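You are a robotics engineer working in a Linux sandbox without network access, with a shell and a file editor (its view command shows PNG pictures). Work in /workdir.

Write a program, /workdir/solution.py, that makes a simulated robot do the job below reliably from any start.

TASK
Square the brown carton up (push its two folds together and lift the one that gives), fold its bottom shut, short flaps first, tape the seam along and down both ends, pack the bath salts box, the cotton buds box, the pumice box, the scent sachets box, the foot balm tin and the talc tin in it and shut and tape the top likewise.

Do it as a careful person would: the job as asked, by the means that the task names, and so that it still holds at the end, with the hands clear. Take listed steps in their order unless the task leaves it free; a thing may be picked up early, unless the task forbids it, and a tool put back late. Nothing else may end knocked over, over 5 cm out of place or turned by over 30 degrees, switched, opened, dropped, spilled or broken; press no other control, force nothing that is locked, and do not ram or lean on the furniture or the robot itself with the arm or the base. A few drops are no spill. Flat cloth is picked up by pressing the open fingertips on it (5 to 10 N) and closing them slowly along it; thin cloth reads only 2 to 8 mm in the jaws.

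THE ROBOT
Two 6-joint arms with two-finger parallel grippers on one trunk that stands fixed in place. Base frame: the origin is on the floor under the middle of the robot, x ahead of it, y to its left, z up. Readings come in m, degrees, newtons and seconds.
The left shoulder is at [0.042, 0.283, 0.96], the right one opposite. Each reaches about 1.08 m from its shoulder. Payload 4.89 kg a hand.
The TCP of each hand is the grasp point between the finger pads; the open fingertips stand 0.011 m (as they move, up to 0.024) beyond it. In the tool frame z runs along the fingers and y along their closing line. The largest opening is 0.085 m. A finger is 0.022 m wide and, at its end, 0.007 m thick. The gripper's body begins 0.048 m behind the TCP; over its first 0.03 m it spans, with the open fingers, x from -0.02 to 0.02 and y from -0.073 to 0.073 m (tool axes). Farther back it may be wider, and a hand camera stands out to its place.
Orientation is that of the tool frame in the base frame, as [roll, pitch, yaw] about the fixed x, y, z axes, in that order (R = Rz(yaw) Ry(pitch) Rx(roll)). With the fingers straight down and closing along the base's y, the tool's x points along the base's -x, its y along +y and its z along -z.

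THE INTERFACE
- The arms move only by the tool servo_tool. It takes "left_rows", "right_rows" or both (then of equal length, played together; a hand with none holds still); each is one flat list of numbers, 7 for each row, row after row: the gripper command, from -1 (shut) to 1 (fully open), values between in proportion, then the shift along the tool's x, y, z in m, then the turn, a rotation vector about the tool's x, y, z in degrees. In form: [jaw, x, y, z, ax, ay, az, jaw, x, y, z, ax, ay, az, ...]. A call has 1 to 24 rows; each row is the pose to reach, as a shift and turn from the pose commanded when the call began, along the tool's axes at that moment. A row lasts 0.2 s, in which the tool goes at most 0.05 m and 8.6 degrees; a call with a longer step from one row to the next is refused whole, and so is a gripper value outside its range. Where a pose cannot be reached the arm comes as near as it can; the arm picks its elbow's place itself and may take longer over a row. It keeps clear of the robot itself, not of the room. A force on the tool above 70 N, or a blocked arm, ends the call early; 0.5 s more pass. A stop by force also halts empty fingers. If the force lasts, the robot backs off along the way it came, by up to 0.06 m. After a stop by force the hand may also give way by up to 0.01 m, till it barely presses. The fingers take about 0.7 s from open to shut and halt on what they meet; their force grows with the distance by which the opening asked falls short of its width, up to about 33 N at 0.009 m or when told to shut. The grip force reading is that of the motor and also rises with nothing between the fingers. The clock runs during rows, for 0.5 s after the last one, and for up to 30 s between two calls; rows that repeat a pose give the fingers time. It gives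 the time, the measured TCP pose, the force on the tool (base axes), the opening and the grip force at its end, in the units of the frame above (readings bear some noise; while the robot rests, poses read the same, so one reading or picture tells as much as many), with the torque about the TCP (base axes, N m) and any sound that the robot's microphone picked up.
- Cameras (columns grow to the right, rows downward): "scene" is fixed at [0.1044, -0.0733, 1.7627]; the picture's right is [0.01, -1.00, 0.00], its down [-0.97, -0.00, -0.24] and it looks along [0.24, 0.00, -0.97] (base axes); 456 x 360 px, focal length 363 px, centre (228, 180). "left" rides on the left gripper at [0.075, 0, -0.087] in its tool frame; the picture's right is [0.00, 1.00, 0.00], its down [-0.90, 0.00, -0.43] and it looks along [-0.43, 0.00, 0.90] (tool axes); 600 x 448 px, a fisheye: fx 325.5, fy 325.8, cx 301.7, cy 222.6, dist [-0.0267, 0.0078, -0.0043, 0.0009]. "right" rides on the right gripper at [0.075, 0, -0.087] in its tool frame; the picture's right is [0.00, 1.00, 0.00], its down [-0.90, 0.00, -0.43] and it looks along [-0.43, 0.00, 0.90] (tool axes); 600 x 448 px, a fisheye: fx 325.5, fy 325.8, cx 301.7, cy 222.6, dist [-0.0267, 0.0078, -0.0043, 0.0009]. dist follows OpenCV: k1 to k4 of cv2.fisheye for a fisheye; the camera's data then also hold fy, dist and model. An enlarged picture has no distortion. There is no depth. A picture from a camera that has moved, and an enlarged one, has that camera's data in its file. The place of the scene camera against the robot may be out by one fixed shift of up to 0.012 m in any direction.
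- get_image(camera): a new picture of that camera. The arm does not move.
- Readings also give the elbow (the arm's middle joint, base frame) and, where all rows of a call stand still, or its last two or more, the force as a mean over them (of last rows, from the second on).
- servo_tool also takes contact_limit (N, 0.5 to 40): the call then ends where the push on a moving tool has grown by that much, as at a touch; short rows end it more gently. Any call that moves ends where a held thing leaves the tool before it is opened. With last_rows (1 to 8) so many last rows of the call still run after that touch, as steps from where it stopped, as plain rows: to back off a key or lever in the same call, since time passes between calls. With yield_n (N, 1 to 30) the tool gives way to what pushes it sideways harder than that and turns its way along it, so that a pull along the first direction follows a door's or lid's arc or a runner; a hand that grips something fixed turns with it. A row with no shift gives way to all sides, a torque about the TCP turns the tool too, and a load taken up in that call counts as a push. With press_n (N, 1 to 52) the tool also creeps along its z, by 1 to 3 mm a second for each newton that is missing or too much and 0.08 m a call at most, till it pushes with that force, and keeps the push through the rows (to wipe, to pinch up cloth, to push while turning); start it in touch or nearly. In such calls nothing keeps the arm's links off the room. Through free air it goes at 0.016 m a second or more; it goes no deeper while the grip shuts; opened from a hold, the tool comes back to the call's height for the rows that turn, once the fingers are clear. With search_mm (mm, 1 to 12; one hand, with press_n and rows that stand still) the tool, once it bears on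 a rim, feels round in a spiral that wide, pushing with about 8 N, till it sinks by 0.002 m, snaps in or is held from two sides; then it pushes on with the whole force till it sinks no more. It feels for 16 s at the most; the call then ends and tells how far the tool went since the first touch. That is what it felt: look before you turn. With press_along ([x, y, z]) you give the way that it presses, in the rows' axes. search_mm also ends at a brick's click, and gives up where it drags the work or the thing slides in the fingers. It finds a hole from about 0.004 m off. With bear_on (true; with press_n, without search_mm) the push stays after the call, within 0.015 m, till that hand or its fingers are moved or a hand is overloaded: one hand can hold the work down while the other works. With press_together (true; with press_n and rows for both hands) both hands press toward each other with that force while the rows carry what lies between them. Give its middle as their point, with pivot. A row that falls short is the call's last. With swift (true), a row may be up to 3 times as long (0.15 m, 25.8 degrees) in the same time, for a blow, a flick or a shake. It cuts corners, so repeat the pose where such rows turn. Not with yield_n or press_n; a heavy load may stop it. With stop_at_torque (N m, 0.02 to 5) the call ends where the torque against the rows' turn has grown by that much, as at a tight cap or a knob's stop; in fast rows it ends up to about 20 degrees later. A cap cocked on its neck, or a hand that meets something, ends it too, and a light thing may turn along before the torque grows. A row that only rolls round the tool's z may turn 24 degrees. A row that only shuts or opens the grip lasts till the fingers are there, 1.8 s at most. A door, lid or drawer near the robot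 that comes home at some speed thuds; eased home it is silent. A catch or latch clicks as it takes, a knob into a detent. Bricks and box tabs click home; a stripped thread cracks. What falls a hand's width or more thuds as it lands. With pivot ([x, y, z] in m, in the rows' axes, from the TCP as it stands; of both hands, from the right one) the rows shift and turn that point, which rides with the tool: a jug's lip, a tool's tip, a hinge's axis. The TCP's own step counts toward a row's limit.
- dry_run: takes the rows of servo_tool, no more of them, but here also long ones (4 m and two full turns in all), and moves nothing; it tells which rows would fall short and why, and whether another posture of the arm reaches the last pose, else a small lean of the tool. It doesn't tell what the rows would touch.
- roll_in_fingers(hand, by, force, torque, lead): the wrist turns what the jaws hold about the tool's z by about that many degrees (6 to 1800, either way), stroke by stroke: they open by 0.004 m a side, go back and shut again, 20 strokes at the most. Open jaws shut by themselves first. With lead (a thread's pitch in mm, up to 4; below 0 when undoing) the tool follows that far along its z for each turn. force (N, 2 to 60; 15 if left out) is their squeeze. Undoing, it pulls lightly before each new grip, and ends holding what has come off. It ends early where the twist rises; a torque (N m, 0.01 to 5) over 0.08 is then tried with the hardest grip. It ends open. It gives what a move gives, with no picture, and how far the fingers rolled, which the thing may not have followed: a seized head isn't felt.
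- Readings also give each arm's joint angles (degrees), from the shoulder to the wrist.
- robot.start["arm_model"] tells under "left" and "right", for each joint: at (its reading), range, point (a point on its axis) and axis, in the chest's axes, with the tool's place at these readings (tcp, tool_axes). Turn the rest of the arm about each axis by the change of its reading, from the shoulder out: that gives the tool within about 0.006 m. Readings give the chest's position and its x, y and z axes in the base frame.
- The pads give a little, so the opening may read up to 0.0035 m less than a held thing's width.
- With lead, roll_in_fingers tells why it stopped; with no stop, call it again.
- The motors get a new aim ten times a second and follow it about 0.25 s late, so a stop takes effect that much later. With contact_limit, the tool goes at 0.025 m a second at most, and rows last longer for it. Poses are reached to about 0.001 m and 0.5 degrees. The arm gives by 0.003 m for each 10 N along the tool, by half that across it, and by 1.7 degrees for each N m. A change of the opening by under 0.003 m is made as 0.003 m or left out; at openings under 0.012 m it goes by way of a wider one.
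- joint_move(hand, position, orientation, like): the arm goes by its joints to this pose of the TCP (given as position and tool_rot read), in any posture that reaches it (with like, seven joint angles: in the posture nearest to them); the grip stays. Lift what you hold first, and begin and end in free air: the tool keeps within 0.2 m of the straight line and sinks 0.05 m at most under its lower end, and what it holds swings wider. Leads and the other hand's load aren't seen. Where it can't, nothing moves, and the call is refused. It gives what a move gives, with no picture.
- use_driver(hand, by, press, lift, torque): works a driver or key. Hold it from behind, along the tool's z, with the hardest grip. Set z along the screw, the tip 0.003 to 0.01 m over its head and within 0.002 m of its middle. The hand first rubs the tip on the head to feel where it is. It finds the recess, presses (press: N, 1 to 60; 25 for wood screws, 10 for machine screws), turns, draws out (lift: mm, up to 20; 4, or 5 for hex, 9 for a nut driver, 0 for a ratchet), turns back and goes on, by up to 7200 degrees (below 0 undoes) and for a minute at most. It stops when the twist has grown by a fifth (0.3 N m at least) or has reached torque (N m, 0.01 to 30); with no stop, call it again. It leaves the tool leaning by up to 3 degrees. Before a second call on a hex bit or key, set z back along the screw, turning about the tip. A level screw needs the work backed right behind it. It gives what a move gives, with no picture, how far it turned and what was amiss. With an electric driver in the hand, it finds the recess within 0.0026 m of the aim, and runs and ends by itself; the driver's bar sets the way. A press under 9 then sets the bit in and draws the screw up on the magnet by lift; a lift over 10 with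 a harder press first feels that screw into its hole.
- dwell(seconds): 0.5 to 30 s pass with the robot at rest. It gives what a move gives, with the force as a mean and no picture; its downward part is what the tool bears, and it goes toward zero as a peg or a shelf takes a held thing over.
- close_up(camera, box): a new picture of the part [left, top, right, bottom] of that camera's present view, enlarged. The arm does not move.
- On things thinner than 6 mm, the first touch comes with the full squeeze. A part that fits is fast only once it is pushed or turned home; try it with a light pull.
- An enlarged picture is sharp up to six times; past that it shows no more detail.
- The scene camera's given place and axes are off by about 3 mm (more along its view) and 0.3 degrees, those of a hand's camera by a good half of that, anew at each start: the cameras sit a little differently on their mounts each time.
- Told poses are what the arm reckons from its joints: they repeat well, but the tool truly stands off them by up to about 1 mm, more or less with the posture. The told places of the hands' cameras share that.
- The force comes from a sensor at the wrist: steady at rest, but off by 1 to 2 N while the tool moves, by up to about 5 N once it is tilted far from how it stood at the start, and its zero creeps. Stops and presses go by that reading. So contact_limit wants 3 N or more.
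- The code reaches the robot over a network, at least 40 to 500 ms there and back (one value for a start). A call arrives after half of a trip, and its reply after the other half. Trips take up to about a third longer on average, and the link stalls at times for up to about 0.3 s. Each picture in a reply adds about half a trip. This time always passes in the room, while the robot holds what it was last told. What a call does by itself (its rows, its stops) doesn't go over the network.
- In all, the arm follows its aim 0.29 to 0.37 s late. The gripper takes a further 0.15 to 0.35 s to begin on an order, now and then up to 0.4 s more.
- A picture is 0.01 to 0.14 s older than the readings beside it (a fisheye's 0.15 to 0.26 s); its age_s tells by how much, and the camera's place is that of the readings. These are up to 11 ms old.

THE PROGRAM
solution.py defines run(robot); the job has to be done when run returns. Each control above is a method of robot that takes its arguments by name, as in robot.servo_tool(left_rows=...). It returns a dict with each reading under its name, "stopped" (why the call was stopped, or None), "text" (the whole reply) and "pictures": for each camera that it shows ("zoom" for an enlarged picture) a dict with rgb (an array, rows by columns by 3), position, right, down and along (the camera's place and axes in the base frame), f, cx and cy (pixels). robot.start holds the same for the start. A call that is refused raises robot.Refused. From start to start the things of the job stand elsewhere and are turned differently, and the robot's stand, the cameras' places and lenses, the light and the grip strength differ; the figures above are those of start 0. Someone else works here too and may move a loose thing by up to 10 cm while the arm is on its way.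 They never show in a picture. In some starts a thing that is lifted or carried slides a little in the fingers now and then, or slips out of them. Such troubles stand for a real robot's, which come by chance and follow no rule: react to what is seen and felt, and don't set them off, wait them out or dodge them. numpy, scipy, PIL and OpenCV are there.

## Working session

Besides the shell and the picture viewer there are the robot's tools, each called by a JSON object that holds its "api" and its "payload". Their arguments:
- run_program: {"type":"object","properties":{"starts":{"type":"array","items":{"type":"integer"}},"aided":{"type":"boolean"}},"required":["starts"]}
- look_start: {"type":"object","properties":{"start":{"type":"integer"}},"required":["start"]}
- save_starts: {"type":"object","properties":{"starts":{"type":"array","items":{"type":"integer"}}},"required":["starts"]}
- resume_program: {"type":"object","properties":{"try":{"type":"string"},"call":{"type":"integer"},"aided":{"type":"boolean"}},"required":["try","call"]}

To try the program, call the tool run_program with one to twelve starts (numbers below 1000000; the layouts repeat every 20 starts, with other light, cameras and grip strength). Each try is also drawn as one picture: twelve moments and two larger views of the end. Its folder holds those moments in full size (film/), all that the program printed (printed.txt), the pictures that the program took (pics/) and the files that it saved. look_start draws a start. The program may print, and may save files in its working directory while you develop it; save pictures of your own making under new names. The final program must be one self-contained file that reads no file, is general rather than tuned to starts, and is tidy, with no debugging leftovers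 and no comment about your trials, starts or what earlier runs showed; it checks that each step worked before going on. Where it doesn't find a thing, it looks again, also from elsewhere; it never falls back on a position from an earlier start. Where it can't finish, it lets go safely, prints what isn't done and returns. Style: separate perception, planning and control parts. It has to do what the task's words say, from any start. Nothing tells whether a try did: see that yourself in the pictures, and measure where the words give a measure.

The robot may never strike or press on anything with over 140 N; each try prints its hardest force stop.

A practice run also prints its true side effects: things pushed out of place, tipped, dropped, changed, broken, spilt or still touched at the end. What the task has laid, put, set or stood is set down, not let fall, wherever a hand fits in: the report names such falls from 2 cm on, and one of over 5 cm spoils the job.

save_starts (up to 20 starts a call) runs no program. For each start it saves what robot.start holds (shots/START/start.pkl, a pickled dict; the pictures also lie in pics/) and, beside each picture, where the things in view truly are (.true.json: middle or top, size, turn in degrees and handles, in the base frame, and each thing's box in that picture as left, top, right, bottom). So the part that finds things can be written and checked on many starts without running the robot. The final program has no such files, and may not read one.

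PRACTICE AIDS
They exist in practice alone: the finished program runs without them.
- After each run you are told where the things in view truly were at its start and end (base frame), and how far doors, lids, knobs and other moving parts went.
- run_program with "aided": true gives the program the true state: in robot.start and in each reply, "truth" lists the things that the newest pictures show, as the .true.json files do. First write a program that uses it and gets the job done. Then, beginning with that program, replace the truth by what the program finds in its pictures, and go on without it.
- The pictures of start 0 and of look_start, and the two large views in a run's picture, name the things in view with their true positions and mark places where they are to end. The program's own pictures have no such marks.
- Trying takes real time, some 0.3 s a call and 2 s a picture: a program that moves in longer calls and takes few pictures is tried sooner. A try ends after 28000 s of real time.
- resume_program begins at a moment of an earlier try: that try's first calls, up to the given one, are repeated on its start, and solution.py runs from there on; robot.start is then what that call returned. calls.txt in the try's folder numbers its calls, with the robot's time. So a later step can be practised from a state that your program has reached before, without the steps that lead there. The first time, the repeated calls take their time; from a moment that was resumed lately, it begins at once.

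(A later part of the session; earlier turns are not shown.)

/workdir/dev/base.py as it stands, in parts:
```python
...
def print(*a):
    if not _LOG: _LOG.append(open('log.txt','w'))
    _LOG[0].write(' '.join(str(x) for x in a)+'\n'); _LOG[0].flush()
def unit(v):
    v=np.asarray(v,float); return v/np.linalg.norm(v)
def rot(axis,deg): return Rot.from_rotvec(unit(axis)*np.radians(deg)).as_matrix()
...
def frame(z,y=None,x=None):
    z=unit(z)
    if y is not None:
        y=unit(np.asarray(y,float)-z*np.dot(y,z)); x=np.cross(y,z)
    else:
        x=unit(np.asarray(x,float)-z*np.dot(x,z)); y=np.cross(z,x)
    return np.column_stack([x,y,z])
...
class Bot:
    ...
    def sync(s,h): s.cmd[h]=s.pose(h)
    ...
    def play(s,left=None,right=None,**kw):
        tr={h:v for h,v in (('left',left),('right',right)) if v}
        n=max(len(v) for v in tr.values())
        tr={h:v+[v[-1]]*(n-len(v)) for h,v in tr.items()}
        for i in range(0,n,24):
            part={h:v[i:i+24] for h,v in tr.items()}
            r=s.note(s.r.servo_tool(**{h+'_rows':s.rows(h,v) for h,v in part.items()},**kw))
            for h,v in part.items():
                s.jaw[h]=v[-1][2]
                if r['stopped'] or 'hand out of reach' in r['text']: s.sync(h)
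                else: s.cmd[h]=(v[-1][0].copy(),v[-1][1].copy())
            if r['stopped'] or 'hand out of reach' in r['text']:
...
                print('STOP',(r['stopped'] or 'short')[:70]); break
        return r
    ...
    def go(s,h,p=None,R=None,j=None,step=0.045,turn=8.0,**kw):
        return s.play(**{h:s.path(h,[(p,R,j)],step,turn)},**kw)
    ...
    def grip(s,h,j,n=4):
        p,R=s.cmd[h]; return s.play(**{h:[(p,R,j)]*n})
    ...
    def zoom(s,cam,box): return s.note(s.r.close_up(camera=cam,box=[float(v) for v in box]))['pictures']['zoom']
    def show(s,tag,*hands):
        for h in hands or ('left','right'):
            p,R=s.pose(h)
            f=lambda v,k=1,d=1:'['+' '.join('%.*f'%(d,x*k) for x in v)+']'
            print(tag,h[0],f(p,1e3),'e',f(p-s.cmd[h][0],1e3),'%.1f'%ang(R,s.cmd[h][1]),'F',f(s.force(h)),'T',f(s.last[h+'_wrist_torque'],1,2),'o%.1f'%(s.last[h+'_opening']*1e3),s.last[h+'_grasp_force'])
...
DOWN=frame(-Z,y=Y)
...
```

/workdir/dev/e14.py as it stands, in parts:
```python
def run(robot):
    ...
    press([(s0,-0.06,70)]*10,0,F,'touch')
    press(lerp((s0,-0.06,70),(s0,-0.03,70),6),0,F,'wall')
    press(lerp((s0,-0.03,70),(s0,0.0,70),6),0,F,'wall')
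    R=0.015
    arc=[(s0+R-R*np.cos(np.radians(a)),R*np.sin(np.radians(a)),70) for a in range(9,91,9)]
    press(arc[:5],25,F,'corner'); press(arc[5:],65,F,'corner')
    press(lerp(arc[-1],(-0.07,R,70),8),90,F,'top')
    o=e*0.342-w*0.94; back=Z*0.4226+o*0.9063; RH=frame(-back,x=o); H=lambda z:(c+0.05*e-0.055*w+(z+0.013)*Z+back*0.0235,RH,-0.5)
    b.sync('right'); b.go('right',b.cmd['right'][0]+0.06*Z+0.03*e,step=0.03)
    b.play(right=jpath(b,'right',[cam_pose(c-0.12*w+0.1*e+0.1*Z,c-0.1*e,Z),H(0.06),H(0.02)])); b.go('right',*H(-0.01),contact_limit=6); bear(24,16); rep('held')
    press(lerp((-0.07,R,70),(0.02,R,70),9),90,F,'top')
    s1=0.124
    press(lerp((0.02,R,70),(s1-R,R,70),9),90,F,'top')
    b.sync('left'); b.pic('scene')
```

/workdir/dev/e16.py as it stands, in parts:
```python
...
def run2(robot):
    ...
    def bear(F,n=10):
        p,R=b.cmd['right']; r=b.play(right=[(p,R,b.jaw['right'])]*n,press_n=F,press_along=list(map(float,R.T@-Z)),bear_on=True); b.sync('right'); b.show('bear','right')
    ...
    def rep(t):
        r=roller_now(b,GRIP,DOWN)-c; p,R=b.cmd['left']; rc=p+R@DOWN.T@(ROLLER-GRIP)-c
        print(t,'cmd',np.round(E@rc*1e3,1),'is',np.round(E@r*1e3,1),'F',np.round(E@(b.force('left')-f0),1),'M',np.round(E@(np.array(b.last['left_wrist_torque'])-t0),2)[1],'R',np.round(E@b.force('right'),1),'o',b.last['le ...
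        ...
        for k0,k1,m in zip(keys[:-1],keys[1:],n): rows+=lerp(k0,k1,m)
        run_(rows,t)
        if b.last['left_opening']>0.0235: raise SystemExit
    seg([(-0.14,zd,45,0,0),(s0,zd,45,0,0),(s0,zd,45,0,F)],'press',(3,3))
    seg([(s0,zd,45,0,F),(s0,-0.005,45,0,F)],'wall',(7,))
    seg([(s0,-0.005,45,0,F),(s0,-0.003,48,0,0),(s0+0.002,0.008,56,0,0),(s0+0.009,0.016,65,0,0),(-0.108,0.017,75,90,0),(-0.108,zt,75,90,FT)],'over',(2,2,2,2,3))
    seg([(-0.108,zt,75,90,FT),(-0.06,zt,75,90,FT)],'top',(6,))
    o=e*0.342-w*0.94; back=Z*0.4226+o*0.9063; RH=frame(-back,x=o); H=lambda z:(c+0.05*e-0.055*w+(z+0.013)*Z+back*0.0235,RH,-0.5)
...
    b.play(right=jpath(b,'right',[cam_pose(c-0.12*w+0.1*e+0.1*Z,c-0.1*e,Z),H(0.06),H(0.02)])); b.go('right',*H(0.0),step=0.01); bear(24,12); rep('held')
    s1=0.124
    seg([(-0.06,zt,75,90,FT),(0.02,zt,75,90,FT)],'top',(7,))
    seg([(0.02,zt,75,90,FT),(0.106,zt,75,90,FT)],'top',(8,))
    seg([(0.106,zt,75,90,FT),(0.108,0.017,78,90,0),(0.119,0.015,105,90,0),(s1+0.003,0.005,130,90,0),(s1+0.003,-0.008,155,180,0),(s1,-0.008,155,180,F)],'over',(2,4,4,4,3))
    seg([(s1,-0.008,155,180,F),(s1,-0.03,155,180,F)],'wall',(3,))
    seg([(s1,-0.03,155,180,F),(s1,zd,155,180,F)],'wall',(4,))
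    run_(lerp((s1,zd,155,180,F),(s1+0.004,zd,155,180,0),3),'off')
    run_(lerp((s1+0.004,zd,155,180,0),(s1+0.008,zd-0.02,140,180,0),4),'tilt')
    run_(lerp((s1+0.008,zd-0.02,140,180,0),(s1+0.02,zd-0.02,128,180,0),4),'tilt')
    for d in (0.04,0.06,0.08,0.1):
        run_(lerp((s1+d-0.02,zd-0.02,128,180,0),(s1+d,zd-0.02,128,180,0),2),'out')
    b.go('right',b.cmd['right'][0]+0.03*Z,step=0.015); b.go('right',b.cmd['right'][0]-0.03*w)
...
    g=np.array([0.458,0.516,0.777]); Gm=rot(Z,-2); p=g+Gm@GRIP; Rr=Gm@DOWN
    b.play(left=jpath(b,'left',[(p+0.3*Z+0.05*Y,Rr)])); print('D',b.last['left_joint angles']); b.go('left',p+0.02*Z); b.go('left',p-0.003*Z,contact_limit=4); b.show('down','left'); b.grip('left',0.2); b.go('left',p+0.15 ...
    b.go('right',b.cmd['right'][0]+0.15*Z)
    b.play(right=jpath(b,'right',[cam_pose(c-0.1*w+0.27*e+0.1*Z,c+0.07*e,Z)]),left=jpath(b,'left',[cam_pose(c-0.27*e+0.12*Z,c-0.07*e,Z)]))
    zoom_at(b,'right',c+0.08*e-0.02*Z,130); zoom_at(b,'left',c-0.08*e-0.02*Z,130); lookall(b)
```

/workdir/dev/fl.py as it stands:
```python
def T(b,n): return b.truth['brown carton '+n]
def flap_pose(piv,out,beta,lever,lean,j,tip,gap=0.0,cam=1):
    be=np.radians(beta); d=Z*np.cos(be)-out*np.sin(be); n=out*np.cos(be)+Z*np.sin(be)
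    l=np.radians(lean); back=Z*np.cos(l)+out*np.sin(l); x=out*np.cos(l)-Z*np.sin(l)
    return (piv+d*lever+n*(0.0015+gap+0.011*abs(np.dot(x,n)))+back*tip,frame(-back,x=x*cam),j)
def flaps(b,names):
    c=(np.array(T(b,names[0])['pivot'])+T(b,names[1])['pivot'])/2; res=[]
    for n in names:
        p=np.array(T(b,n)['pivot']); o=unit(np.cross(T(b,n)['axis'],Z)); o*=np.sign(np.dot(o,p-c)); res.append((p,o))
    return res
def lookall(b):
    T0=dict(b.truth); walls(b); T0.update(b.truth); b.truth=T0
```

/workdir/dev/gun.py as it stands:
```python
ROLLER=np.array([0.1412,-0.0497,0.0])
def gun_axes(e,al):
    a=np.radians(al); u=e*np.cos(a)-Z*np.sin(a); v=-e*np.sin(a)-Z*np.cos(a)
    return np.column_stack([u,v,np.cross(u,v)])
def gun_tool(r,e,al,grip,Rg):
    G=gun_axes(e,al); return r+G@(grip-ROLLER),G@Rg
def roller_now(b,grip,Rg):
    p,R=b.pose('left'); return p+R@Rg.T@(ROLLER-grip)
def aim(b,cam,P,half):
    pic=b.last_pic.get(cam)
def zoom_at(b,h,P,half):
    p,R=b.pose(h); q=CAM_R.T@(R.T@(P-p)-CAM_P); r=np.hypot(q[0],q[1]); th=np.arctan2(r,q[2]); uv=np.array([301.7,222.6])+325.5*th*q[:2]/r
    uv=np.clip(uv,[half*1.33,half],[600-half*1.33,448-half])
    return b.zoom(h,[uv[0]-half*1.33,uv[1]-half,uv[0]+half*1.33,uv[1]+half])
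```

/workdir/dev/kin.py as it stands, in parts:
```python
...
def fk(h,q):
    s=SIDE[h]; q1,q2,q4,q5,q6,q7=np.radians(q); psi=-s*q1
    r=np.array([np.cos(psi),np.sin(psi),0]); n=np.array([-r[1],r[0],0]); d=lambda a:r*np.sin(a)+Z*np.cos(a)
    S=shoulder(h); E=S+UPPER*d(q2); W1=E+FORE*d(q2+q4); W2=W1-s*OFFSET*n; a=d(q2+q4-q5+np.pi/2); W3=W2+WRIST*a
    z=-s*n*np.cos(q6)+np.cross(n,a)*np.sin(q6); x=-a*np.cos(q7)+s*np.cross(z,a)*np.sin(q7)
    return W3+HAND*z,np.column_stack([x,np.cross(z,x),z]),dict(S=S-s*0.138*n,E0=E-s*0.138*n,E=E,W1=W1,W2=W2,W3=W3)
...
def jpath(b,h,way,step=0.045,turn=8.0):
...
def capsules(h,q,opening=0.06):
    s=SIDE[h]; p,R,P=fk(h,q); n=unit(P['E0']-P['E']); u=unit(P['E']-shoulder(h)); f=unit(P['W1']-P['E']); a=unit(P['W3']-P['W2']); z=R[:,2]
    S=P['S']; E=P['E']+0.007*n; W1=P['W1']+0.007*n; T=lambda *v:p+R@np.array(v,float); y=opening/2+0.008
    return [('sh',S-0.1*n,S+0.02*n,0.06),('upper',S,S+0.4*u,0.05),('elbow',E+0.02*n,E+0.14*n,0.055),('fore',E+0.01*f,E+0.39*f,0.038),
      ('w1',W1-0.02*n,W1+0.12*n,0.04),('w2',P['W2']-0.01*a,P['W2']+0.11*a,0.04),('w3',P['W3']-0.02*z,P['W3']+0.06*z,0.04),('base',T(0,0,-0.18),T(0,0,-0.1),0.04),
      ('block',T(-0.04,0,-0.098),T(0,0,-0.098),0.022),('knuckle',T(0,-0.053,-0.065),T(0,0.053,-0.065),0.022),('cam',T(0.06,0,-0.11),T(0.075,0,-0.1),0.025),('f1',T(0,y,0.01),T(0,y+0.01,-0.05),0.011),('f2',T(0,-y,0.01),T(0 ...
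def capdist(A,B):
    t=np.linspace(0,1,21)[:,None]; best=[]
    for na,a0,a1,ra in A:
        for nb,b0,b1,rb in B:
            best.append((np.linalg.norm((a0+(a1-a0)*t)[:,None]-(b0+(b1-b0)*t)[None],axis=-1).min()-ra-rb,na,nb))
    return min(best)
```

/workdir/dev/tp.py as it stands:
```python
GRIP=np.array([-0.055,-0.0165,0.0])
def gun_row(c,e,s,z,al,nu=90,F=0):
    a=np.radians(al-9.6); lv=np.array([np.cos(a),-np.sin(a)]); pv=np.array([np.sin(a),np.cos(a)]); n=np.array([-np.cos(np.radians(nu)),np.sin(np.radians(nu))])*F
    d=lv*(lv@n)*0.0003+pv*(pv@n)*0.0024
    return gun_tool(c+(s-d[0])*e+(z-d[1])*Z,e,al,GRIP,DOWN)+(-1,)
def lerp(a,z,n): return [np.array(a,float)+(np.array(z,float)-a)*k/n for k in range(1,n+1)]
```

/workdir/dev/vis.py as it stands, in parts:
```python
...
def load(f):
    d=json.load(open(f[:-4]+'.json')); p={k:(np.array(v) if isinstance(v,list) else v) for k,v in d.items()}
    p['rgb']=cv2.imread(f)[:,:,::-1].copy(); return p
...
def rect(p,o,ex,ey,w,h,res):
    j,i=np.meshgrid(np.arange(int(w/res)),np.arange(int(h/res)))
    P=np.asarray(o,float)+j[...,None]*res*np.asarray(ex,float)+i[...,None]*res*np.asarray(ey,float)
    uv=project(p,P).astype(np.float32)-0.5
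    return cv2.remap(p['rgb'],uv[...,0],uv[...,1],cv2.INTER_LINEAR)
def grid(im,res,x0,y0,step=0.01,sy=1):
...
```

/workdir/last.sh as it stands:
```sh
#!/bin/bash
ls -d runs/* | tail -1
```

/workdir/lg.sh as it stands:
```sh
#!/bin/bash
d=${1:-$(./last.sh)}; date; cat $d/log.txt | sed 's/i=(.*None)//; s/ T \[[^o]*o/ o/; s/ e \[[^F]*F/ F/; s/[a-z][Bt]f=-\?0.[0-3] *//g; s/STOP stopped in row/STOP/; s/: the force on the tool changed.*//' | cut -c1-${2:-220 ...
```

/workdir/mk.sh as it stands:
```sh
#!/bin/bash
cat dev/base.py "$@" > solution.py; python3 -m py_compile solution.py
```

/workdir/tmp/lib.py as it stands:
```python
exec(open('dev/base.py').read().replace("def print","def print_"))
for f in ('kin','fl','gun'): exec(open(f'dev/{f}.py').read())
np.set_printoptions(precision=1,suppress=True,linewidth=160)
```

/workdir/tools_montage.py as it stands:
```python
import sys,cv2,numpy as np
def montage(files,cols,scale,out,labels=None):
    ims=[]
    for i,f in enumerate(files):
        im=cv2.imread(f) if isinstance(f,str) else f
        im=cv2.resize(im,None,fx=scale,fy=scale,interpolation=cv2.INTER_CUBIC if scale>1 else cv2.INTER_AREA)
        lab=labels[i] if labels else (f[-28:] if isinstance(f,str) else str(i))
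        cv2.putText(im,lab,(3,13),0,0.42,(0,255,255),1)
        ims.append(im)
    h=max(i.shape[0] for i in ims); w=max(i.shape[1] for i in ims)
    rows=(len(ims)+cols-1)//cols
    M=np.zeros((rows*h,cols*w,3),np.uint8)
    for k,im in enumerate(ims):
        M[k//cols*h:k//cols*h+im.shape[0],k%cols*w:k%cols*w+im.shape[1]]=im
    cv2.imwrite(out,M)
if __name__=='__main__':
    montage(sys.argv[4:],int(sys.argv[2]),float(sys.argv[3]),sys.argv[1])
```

{"api": "resume_program", "payload": {"try": "021_start5", "call": 128}}

```text
start 5: the program ran to its end; ended at 250 s after 38 calls; force stops 0; side effects: none; picture: runs/031_start5/film.png
truly, at the start (base frame, m): brown carton middle [0.444, 0.254, 0.75], turned -90.0 degrees; bath salts box middle [0.525, -0.189, 0.766], turned -170.0 degrees; brown carton inside top [0.4, 0.255, 0.826], turned -90.0 degrees; cotton buds box middle [0.557, -0.069, 0.764], turned -90.0 degrees; pumice box middle [0.43, -0.219, 0.762], turned 6.0 degrees; scent sachets box middle [0.437, -0.064, 0.763], turned 82.0 degrees; foot balm tin middle [0.399, -0.153, 0.763], turned 80.0 degrees; talc tin middle [0.367, -0.079, 0.767], turned -113.0 degrees; red tape gun middle [0.458, 0.516, 0.777], turned -2.0 degrees; brown carton left top flap middle [0.53, 0.289, 0.756], turned to 0.0 degrees (shut 90.0, open 0.0); brown carton front top flap middle [0.533, 0.254, 0.75], turned to 0.0 degrees (shut 90.0, open 0.0); brown carton right top flap middle [0.528, 0.069, 0.752], turned to -0.0 degrees (shut 90.0, open 0.0); carton leaflet middle [0.771, 0.047, 0.873], turned -97.0 degrees; brown carton left wall middle [0.445, 0.29, 0.756], turned to 2.0 degrees (shut 90.0, open 0.0); brown carton right wall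 middle [0.443, 0.069, 0.752], turned to 2.0 degrees (shut 90.0, open 0.0); brown carton back top flap middle [0.532, 0.104, 0.759], turned to 0.0 degrees (shut 90.0, open 0.0)
truly, at the end (base frame, m): brown carton middle [0.319, 0.239, 0.874], turned -84.0 degrees; bath salts box middle [0.525, -0.189, 0.766], turned -170.0 degrees; brown carton inside top [0.395, 0.247, 0.919], turned -84.0 degrees; cotton buds box middle [0.557, -0.07, 0.764], turned -90.0 degrees; pumice box middle [0.43, -0.22, 0.762], turned 6.0 degrees; scent sachets box middle [0.437, -0.064, 0.763], turned 82.0 degrees; brown carton left bottom flap middle [0.387, 0.319, 0.921], turned to 90.0 degrees (shut 90.0, open 0.0); brown carton right bottom flap middle [0.403, 0.173, 0.921], turned to 90.0 degrees (shut 90.0, open 0.0); brown carton right wall middle [0.407, 0.135, 0.874], turned to 89.1 degrees (shut 90.0, open 0.0); brown carton left wall middle [0.384, 0.357, 0.874], turned to 89.1 degrees (shut 90.0, open 0.0); brown carton front bottom flap middle [0.357, 0.243, 0.925], turned to 90.3 degrees (shut 90.0, open 0.0); brown carton back bottom flap middle [0.434, 0.249, 0.925], turned to 90.3 degrees (shut 90.0, open 0.0); brown carton right top flap middle [0.406, 0.135, 0.79], turned to -0.0 degrees (shut 90.0, open 0.0); brown carton back wall middle [0.472, 0.253, 0.874], turned to 90.9 degrees (shut 90.0, open 0.0); brown carton left top flap middle [0.384, 0.357, 0.79], turned to 0.0 degrees (shut 90.0, open 0.0); brown carton front top flap middle [0.319, 0.239, 0.786], turned to 0.7 degrees (shut 90.0, open 0.0)
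truly, parts that move: brown carton left top flap turns from 90 (shut) to 0 (open) degrees: 0 at the start, 0 to 0 on the way, 0 at the end; brown carton front top flap turns from 90 (shut) to 0 (open) degrees: 0 at the start, 0 to 1.7 on the way, 0.7 at the end; brown carton right top flap turns from 90 (shut) to 0 (open) degrees: -0 at the start, -0 to -0 on the way, -0 at the end; brown carton left wall turns from 90 (shut) to 0 (open) degrees: 2 at the start, 2 to 89.1 on the way, 89.1 at the end; brown carton right wall turns from 90 (shut) to 0 (open) degrees: 2 at the start, 2 to 89.1 on the way, 89.1 at the end; brown carton back top flap turns from 90 (shut) to 0 (open) degrees: 0 at the start, 0 to 0 on the way, 0 at the end; brown carton back bottom flap turns from 90 (shut) to 0 (open) degrees: 66 at the start, 66 to 90.3 on the way, 90.3 at the end; brown carton front bottom flap turns from 90 (shut) to 0 (open) degrees: 70.2 at the start, 70.2 to 90.3 on the way, 90.3 at the end
```

```bash
cd /workdir && ./lg.sh; python3 tools_montage.py tmp/m.png 3 0.8 $(ls $(./last.sh)/pics/*.png | tail -3)
```

```text
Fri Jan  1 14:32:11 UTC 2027
bear r [398.0 268.9 946.4] F [-0.7 0.5 17.0] o42.8 4.4
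free cmd [-140.    0.  -56.] is [-138.9   -1.7  -55.1] F [0. 0. 0.] M 0.0 R [-0.  -0.1 23. ] o 0.0221
press cmd [-121.     0.   -50.1] is [-124.3   -1.8  -52.9] F [-7.1  0.8 -0.1] M 0.76 R [ 0.7 -0.2 23.2] o 0.0221
  MSG heard: rip
wall cmd [-121.     0.     0.9] is [-123.9   -1.    -1.9] F [-4.8  0.8 -1.2] M 0.67 R [ 1.3  0.1 22.9] o 0.0221
  MSG heard: rip
over cmd [-114.4    0.     9.7] is [-110.9   -1.7   14.6] F [-3.3  0.6 10. ] M -0.46 R [ 0.5  0.  23.1] o 0.0221
  MSG heard: rip
top cmd [-66.4  -0.    9.7] is [-61.6  -1.4  14.6] F [-1.3  0.1  7.2] M -0.66 R [ 0.1 -0.1 23.1] o 0.0221
STOP 3 (right hand): the held thing left the tool; the comma
STOP 1 (right hand)
bear r [326.9 179.7 945.8] F [1.1 1.9 23.7] o21.2 0.2
held cmd [-66.4  -0.    9.7] is [-61.3  -1.5  15.1] F [-0.5  0.5 -0.5] M -0.16 R [-1.8  1.3 23.7] o 0.0221
top cmd [13.6 -0.   9.7] is [19.  -1.3 17.1] F [ 0.   0.1 -0.3] M -0.17 R [-1.7  1.  24.4] o 0.0221
  MSG heard: snap
top cmd [99.6 -0.   9.7] is [104.7  -0.3  19.9] F [ 0.1 -0.  -0.8] M -0.16 R [-2.1  0.6 24. ] o 0.0221
  MSG heard: rip
over cmd [118.1   0.   -2.1] is [131.7  -1.5   1.3] F [9.2 0.1 0.5] M -1.52 R [-2.7  0.6 24. ] o 0.0223
  MSG heard: rip
wall cmd [118.1   0.  -24.1] is [131.1  -2.7 -20.6] F [ 8.1 -0.2  0.9] M -1.43 R [-3.4  0.9 23.5] o 0.0223
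  MSG heard: rip
wall cmd [118.1   0.  -50.1] is [130.9  -2.3 -45.6] F [ 6.7 -0.1  0.8] M -1.22 R [-3.5  1.2 24.1] o 0.0223
off cmd [128.  -0. -56.] is [135.3  -1.3 -46. ] F [-0.2 -0.1 -0.1] M -0.53 R [-3.2  0.3 24.6] o 0.0223
tilt cmd [132.  -0. -76.] is [138.9  -1.8 -65.1] F [ 0.7 -0.1 -0.4] M -0.51 R [-2.8  0.8 24. ] o 0.0221
tilt cmd [136.  -0. -76.] is [150.6  -1.6 -63.2] F [15.1 -0.8 11.1] M -1.2 R [-4.5  1.6 23.9] o 0.0221
out cmd [154.   0. -76.] is [160.7  -0.9 -64.8] F [-0.   0.5 -0.2] M -0.46 R [-4.   1.  23.6] o 0.0221
out cmd [174.  -0. -76.] is [180.3  -0.5 -63.6] F [-0.4  0.3 -0.3] M -0.43 R [-3.8  1.2 23.7] o 0.0221
out cmd [194.  -0. -76.] is [201.2  -2.3 -64.1] F [-0.2  0.4 -0.3] M -0.45 R [-3.7  0.7 23.1] o 0.0221
  MSG heard: snap
out cmd [214.  -0. -76.] is [221.4  -2.  -63.2] F [-0.3  0.5 -0.3] M -0.42 R [-4.4  0.7 24. ] o 0.0221
  MSG the left forearm leant on something, up to 17 N
  MSG the left forearm leant on something, up to 16 N
STOP 1 (left hand)
down l [399.3 491.9 780.8] F [-0.2 0.5 -3.9] o22.1 37.2
    
```

View /workdir/tmp/m.png

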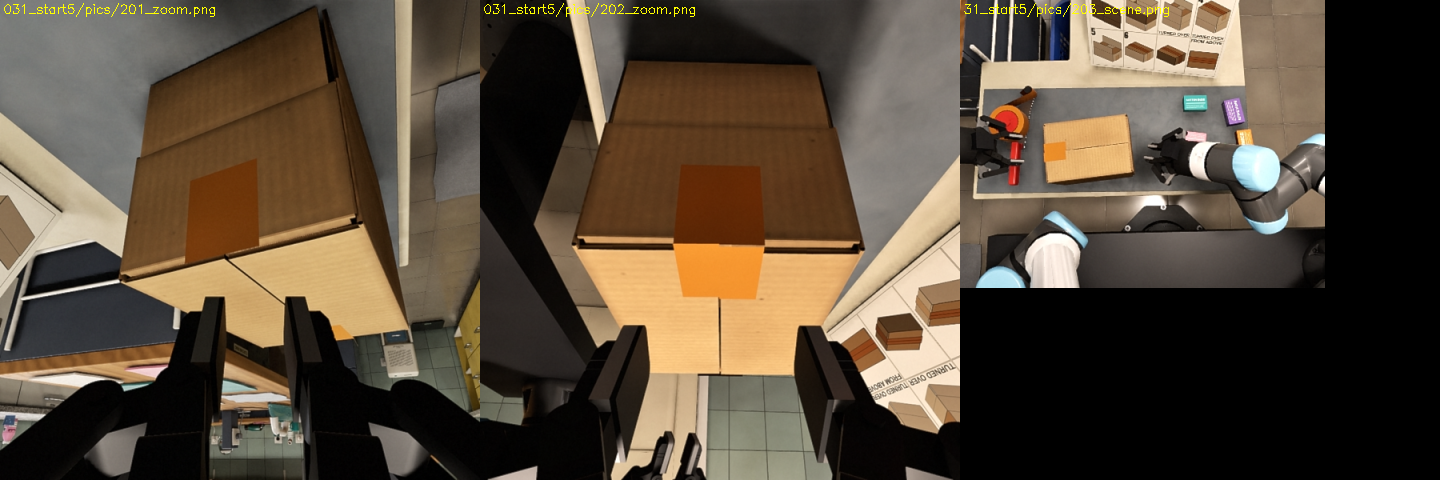

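```bash
cd /workdir
python3 - <<'EOF'
s=open('dev/base.py').read()
s=s.replace("""                print('STOP',""","""                s.sync('left'); s.sync('right')
                print('STOP',""")
open('dev/base.py','w').write(s)
s=open('dev/e16.py').read()
s=s.replace("b.sync('right'); b.go('right',b.cmd['right'][0]+0.06*Z+0.03*e,step=0.03)","b.sync('right'); b.grip('right',0.2); b.go('right',b.cmd['right'][0]+0.06*Z+0.03*e,step=0.03); rep('left it')")
s=s.replace("b.go('right',*H(-0.01),contact_limit=6); bear(24,12)","b.go('right',*H(0.0),step=0.01); bear(24,12)")
s=s.replace("(s1+0.012,zd-0.02,120,180,0),4),'tilt')","(s1+0.02,zd-0.02,128,180,0),4),'tilt')").replace("zd-0.02,120,180,0),(s1+d,zd-0.02,120,180,0),2)","zd-0.02,128,180,0),(s1+d,zd-0.02,128,180,0),2)").replace("(0.03,0.05,0.07,0.09)","(0.04,0.06,0.08,0.1)")
s=s.replace("b.go('left',*G(s1+0.09,0.06,120)); b.go('left',*G(0.0,0.1,90)); b.go('left',*G(-0.25,0.1,70))","b.go('left',*G(s1+0.09,0.06,120)); print('A'); b.go('left',*G(0.0,0.1,90)); print('B'); b.go('left',*G(-0.25,0.1,70)); print('C',b.last['left_joint angles'])")
s=s.replace("b.play(left=jpath(b,'left',[(p+0.3*Z+0.05*Y,Rr)]));","b.play(left=jpath(b,'left',[(p+0.3*Z+0.05*Y,Rr)])); print('D',b.last['left_joint angles']);")
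open('dev/e16.py','w').write(s)
EOF
./mk.sh dev/kin.py dev/fl.py dev/gun.py dev/tp.py dev/e16.py
```

```text
(no output)
```

{"api": "resume_program", "payload": {"try": "021_start5", "call": 128}}

```text
start 5: the program ran to its end; ended at 251 s after 39 calls; force stops 0; side effects: none; picture: runs/032_start5/film.png
truly, at the start (base frame, m): brown carton middle [0.444, 0.254, 0.75], turned -90.0 degrees; bath salts box middle [0.525, -0.189, 0.766], turned -170.0 degrees; brown carton inside top [0.4, 0.255, 0.826], turned -90.0 degrees; cotton buds box middle [0.557, -0.069, 0.764], turned -90.0 degrees; pumice box middle [0.43, -0.219, 0.762], turned 6.0 degrees; scent sachets box middle [0.437, -0.064, 0.763], turned 82.0 degrees; foot balm tin middle [0.399, -0.153, 0.763], turned 80.0 degrees; talc tin middle [0.367, -0.079, 0.767], turned -113.0 degrees; red tape gun middle [0.458, 0.516, 0.777], turned -2.0 degrees; brown carton left top flap middle [0.53, 0.289, 0.756], turned to 0.0 degrees (shut 90.0, open 0.0); brown carton front top flap middle [0.533, 0.254, 0.75], turned to 0.0 degrees (shut 90.0, open 0.0); brown carton right top flap middle [0.528, 0.069, 0.752], turned to -0.0 degrees (shut 90.0, open 0.0); carton leaflet middle [0.771, 0.047, 0.873], turned -97.0 degrees; brown carton left wall middle [0.445, 0.29, 0.756], turned to 2.0 degrees (shut 90.0, open 0.0); brown carton right wall middle [0.443, 0.069, 0.752], turned to 2.0 degrees (shut 90.0, open 0.0); brown carton back top flap middle [0.532, 0.104, 0.759], turned to 0.0 degrees (shut 90.0, open 0.0)
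truly, at the end (base frame, m): brown carton middle [0.319, 0.239, 0.874], turned -84.0 degrees; bath salts box middle [0.525, -0.189, 0.766], turned -170.0 degrees; brown carton inside top [0.396, 0.247, 0.919], turned -84.0 degrees; cotton buds box middle [0.557, -0.07, 0.764], turned -90.0 degrees; pumice box middle [0.43, -0.22, 0.762], turned 6.0 degrees; scent sachets box middle [0.437, -0.064, 0.763], turned 82.0 degrees; brown carton left bottom flap middle [0.387, 0.317, 0.921], turned to 90.0 degrees (shut 90.0, open 0.0); brown carton right bottom flap middle [0.404, 0.171, 0.921], turned to 90.0 degrees (shut 90.0, open 0.0); brown carton left wall middle [0.385, 0.355, 0.874], turned to 88.1 degrees (shut 90.0, open 0.0); brown carton right wall middle [0.407, 0.133, 0.874], turned to 88.1 degrees (shut 90.0, open 0.0); brown carton front bottom flap middle [0.357, 0.243, 0.925], turned to 90.3 degrees (shut 90.0, open 0.0); brown carton back bottom flap middle [0.435, 0.246, 0.925], turned to 90.3 degrees (shut 90.0, open 0.0); brown carton back wall middle [0.473, 0.249, 0.874], turned to 91.9 degrees (shut 90.0, open 0.0); brown carton left top flap middle [0.385, 0.355, 0.79], turned to 0.0 degrees (shut 90.0, open 0.0); brown carton right top flap middle [0.407, 0.133, 0.79], turned to -0.0 degrees (shut 90.0, open 0.0); brown carton front top flap middle [0.32, 0.239, 0.786], turned to 0.5 degrees (shut 90.0, open 0.0)
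truly, parts that move: brown carton left top flap turns from 90 (shut) to 0 (open) degrees: 0 at the start, 0 to 0 on the way, 0 at the end; brown carton front top flap turns from 90 (shut) to 0 (open) degrees: 0 at the start, 0 to 1.7 on the way, 0.5 at the end; brown carton right top flap turns from 90 (shut) to 0 (open) degrees: -0 at the start, -0 to -0 on the way, -0 at the end; brown carton left wall turns from 90 (shut) to 0 (open) degrees: 2 at the start, 2 to 88.1 on the way, 88.1 at the end; brown carton right wall turns from 90 (shut) to 0 (open) degrees: 2 at the start, 2 to 88.2 on the way, 88.1 at the end; brown carton back top flap turns from 90 (shut) to 0 (open) degrees: 0 at the start, 0 to 0 on the way, 0 at the end; brown carton back bottom flap turns from 90 (shut) to 0 (open) degrees: 66 at the start, 66 to 90.3 on the way, 90.3 at the end; brown carton front bottom flap turns from 90 (shut) to 0 (open) degrees: 70.2 at the start, 70.2 to 90.3 on the way, 90.3 at the end
```

```bash
cd /workdir && ./lg.sh; tail -2 $(./last.sh)/calls.txt; python3 tools_montage.py tmp/m.png 3 0.8 $(ls $(./last.sh)/pics/*.png | tail -3)
```

```text
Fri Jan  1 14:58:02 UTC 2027
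bear r [398.0 268.9 946.4] F [-0.7 0.5 17.0] o42.8 4.4
free cmd [-140.    0.  -56.] is [-138.9   -1.7  -55.1] F [0. 0. 0.] M 0.0 R [-0.  -0.1 23. ] o 0.0221
press cmd [-121.     0.   -50.1] is [-124.3   -1.8  -52.9] F [-7.1  0.8 -0.1] M 0.76 R [ 0.7 -0.2 23.2] o 0.0221
  MSG heard: rip
wall cmd [-121.     0.     0.9] is [-123.9   -1.    -1.9] F [-4.8  0.8 -1.2] M 0.67 R [ 1.3  0.1 22.9] o 0.0221
  MSG heard: rip
over cmd [-114.4    0.     9.7] is [-110.9   -1.7   14.6] F [-3.3  0.6 10. ] M -0.46 R [ 0.5  0.  23.1] o 0.0221
  MSG heard: rip
top cmd [-66.4  -0.    9.7] is [-61.6  -1.4  14.6] F [-1.3  0.1  7.2] M -0.66 R [ 0.1 -0.1 23.1] o 0.0221
STOP 3 (right hand): the held thing left the tool; the comma
left it cmd [-61.3  -1.   14.6] is [-61.3  -1.   14.6] F [-0.2  0.2 -0.2] M -0.22 R [-0.4  0.4  0.4] o 0.0221
bear r [326.3 180.1 945.6] F [1.4 1.6 23.5] o21.6 0.0
held cmd [-61.3  -1.   14.6] is [-61.5  -1.5  15. ] F [-0.2  0.1 -0.4] M -0.19 R [-1.4  1.6 23.5] o 0.0221
  MSG heard: rip, rip
top cmd [13.6 -0.   9.7] is [17.2 -1.6 14.2] F [-0.9  0.6  9.8] M -0.81 R [-2.   0.7 23.6] o 0.0221
  MSG heard: rip, rip
top cmd [99.6 -0.   9.7] is [103.4  -2.1  14. ] F [-0.9  0.2  9.7] M -0.85 R [-1.7  0.9 23.4] o 0.0221
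  MSG heard: rip
over cmd [118.1   0.   -2.1] is [126.   -0.8  -9.2] F [ 9.5 -0.1  0.9] M -1.46 R [-2.9  0.5 23.9] o 0.0223
  MSG heard: rip
wall cmd [118.1   0.  -24.1] is [125.5  -0.9 -31. ] F [9.2 0.3 0.9] M -1.43 R [-3.3  0.6 23.8] o 0.0223
  MSG heard: rip
wall cmd [118.1   0.  -50.1] is [125.1  -1.1 -56.7] F [ 8.9 -0.2  1.3] M -1.44 R [-3.6  0.9 23.7] o 0.0223
off cmd [128.  -0. -56.] is [128.2   0.2 -56.4] F [ 0.3  0.4 -0.4] M -0.53 R [-3.3  0.6 23.7] o 0.0223
tilt cmd [132.  -0. -76.] is [131.6  -1.8 -75.1] F [ 0.8  0.3 -0.3] M -0.49 R [-2.8  0.9 23.8] o 0.0221
tilt cmd [144.  -0. -76.] is [144.   -0.7 -76.1] F [ 0.5 -0.1 -0.2] M -0.47 R [-2.2  0.9 23.1] o 0.0221
out cmd [164.   0. -76.] is [163.7  -1.7 -76.1] F [-0.1  0.5 -0.4] M -0.46 R [-3.2  0.6 23.6] o 0.0221
out cmd [184.   0. -76.] is [183.9  -0.9 -75.9] F [-0.   0.5 -0.3] M -0.45 R [-3.2  0.3 23.6] o 0.0221
out cmd [204.   0. -76.] is [203.9  -1.6 -75.7] F [-0.2  0.2 -0.3] M -0.45 R [-3.   0.6 23.5] o 0.0221
  MSG heard: snap
out cmd [224.  -0. -76.] is [223.2  -2.1 -75.9] F [-0.   0.6  0. ] M -0.45 R [-2.9  0.1 23.8] o 0.0221
  MSG right hand out of reach, approached as far as the arm can: row 1 (row 1: the arm would meet the other arm; short by 0.023 m and 0.0 degrees)
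STOP short
A
B
  MSG the left forearm leant on something, up to 33 N
  MSG hardest press of base, trunk or arm so far: 33 N
C [-33.5, 23.0, 0.0, 75.2, 9.4, 116.8, -18.0]
  MSG the left forearm leant on something, up to 30 N
  MSG hardest press of base, trunk or arm so far: 33 N
D [-42.2, -20.4, 0.0, 116.3, 95.8, 90.2, -44.3]
  MSG hardest press of base, trunk or arm so far: 33 N
  MSG hardest press of base, trunk or arm so far: 33 N
STOP 1 (left hand)
down l [402.6 500.5 777.1] F [-0.3 0.3 -2.6] o21.6 37.9
  MSG hardest press of base, trunk or arm so far: 33 N
  MSG hardest press of base, trunk or arm so far: 33 N
  MSG hardest press of base, trunk or arm so far: 33 N
  MSG hardest press of base, trunk or arm so far: 33 N
    
166 251.0 s close_up
167 251.3 s get_image
```

View /workdir/tmp/m.png

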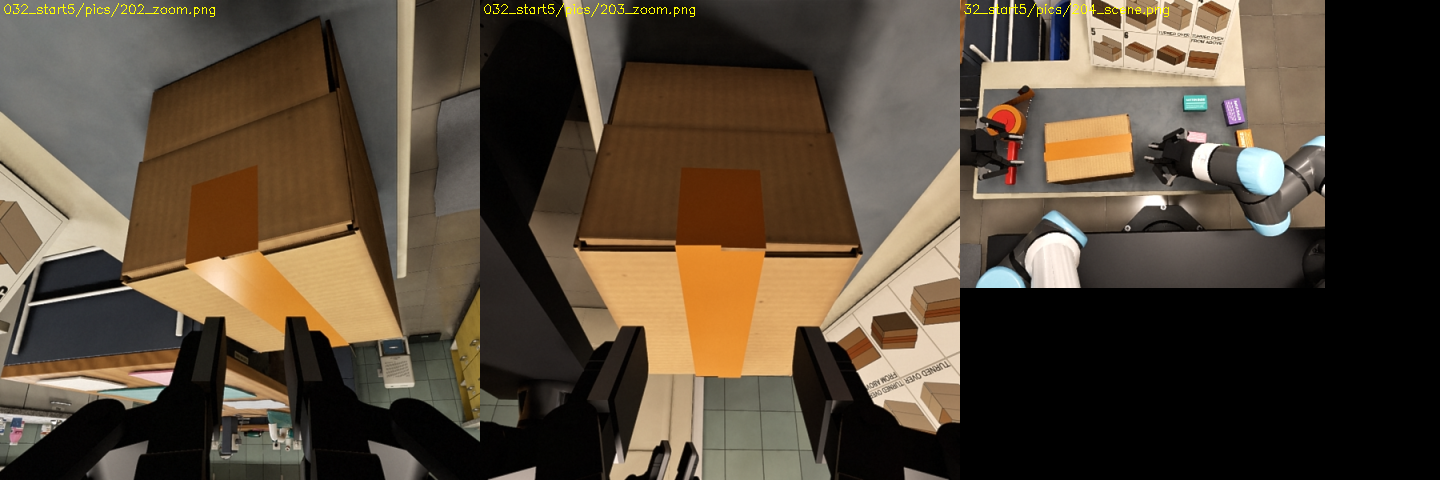

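```bash
cd /workdir
cat > tmp/t.py <<'EOF'
exec(open('tmp/lib.py').read())
np.set_printoptions(precision=3,suppress=True)
q=np.array([-33.5, 23.0, 75.2, 9.4, 116.8, -18.0])
p,R,P=fk('left',q); print(p,P)
C=capsules('left',q,0.022)
for k in C[7:]: print(k[0],capdist([C[3]],[k]))
print('forearm in tool', R.T@(P['E']-p), R.T@(P['W1']-p))
EOF
python3 tmp/t.py; ls runs/021_start5/pics | tail -12; grep -n "outline" -A1 runs/021_start5/log.txt | cut -c1-150
```

```text
[0.357 0.587 1.191] {'S': array([0.136, 0.305, 0.96 ]), 'E0': array([0.275, 0.397, 1.351]), 'E': array([0.198, 0.512, 1.351]), 'W1': array([0.522, 0.726, 1.295]), 'W2': array([0.596, 0.614, 1.295]), 'W3': array([0.598, 0.616, 1.195])}
base (np.float64(0.057021012958087515), 'fore', 'base')
block (np.float64(0.07477709810541716), 'fore', 'block')
knuckle (np.float64(0.07248730505048231), 'fore', 'knuckle')
cam (np.float64(0.0005313998745217069), 'fore', 'cam')
f1 (np.float64(0.08541022294253157), 'fore', 'f1')
f2 (np.float64(0.08477735516053882), 'fore', 'f2')
forearm in tool [ 0.139 -0.103  0.164] [ 0.132  0.083 -0.182]
130_scene.json
130_scene.png
134_scene.json
134_scene.png
137_scene.json
137_scene.png
140_scene.json
140_scene.png
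143_scene.json
143_scene.png
151_scene.json
151_scene.png
26:outline l [419.7 419.7 1199.7] e [-0.3 -0.3 -0.3] 0.3 F [-1.8 2.8 -2.6] T [-0.25 0.07 0.28] o0.0 31.2
27-[-90.       0.     163.3008]
28:outline l [419.5 419.4 1200.1] e [-0.5 -0.6 0.1] 0.2 F [-1.6 2.6 -2.2] T [-0.19 0.06 0.26] o0.0 30.8
29-[ 73.3008 -90.       0.    ]
30:outline l [419.5 420.1 1200.4] e [-0.5 0.1 0.4] 0.3 F [-1.8 2.9 -2.5] T [-0.22 0.08 0.30] o42.3 0.1
31-[ 73.3008 -90.       0.    ]
32:outline l [420.2 419.9 1199.8] e [0.2 -0.1 -0.2] 0.2 F [-1.9 2.9 -2.1] T [-0.17 0.07 0.32] o84.9 0.0
33-[ 73.3008 -90.       0.    ]
```

```bash
cd /workdir && cat > tmp/t.py <<'EOF'
exec(open('tmp/lib.py').read()); exec(open('dev/vis.py').read())
p=np.array([0.42,0.42,1.2]); zt=unit([-0.3,-1,0]); ims=[]
import glob
fs=sorted(glob.glob('runs/021_start5/pics/*_scene.png'))[-5:-1]
for f,R in zip(fs,(frame(zt,x=np.cross(zt,Z)),frame(zt,x=Z),frame(zt,x=Z),frame(zt,x=Z))):
    pic=load(f); a=R[:,0] if abs(R[2,0])<0.5 else R[:,1]
    im=rect(pic,p-0.12*a-0.26*zt,a,zt,0.24,0.3,0.0007); ims.append(grid(im,0.0007,-0.12,-0.26,0.02)[:,:,::-1])
cv2.imwrite('tmp/m.png',np.hstack(ims))
EOF
python3 tmp/t.py
```

```text
(no output)
```

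View /workdir/tmp/m.png

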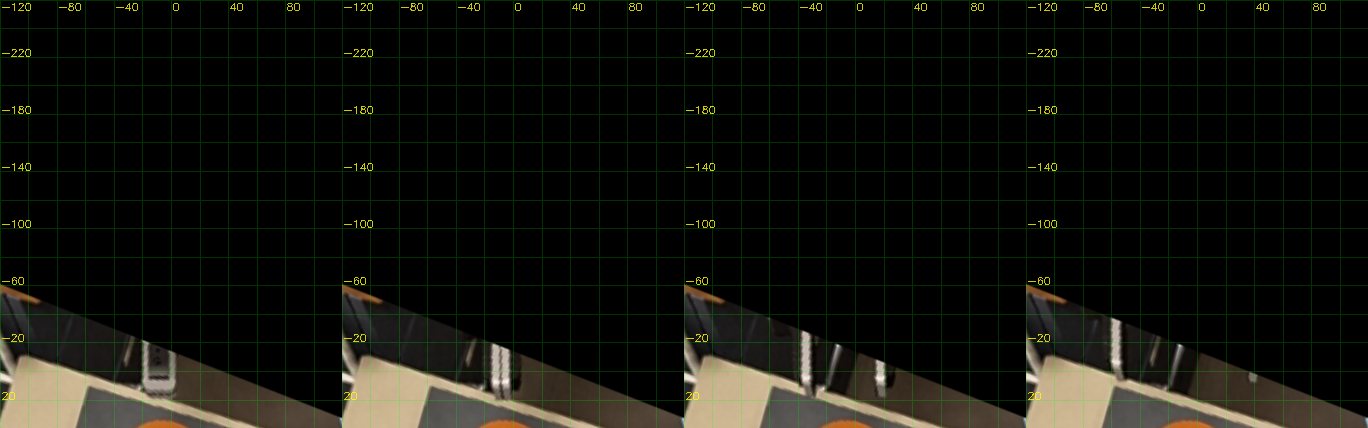

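```bash
cd /workdir
cat > dev/e17.py <<'EOF'
def sz(b,P,half):
    pic=b.r.start['pictures']['scene']; q=np.array([pic['right'],pic['down'],pic['along']])@(P-pic['position']); uv=np.array([pic['cx'],pic['cy']])+pic['f']*q[:2]/q[2]
    return b.zoom('scene',[uv[0]-half*1.27,uv[1]-half,uv[0]+half*1.27,uv[1]+half])
def run(robot):
    b=Bot(robot); T={t['name']:t for t in robot.start['truth']}
    b.play(right=jpath(b,'right',[(np.array([0.3,-0.65,1.1]),frame(-Z,x=X))]))
    p=np.array([0.42,-0.1,1.15]); zt=-Y; cam=np.array(robot.start['pictures']['scene']['position']); v=unit((cam-p)*[1,0,1])
    for R,j in ((frame(zt,x=np.cross(zt,v)),-1),(frame(zt,x=v),-1),(frame(zt,x=v),0.2),(frame(zt,x=v),1)):
        b.play(left=jpath(b,'left',[(p,R,j)])); b.grip('left',j); b.show('outline','left'); print(R.tolist()); sz(b,p+0.09*Y,75)
    t=T['red tape gun']; g=np.array(t['centre']); G=rot(Z,t['yaw']); print(t)
    p=g+G@np.array([-0.04,-0.0165,0.0]); R=G@DOWN
    b.play(left=jpath(b,'left',[(np.array([p[0],p[1],1.08]),R,0.3)])); b.pic('scene')
    b.go('left',p+0.12*Z); b.pic('left'); b.go('left',p); b.grip('left',-1); b.show('grip','left'); b.pic('left')
    b.go('left',p+0.25*Z); b.pic('left')
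    b.go('left',p+0.002*Z); b.grip('left',0.3); b.go('left',p+0.15*Z)
EOF
./mk.sh dev/kin.py dev/fl.py dev/gun.py dev/tp.py dev/e17.py
```

```text
(no output)
```

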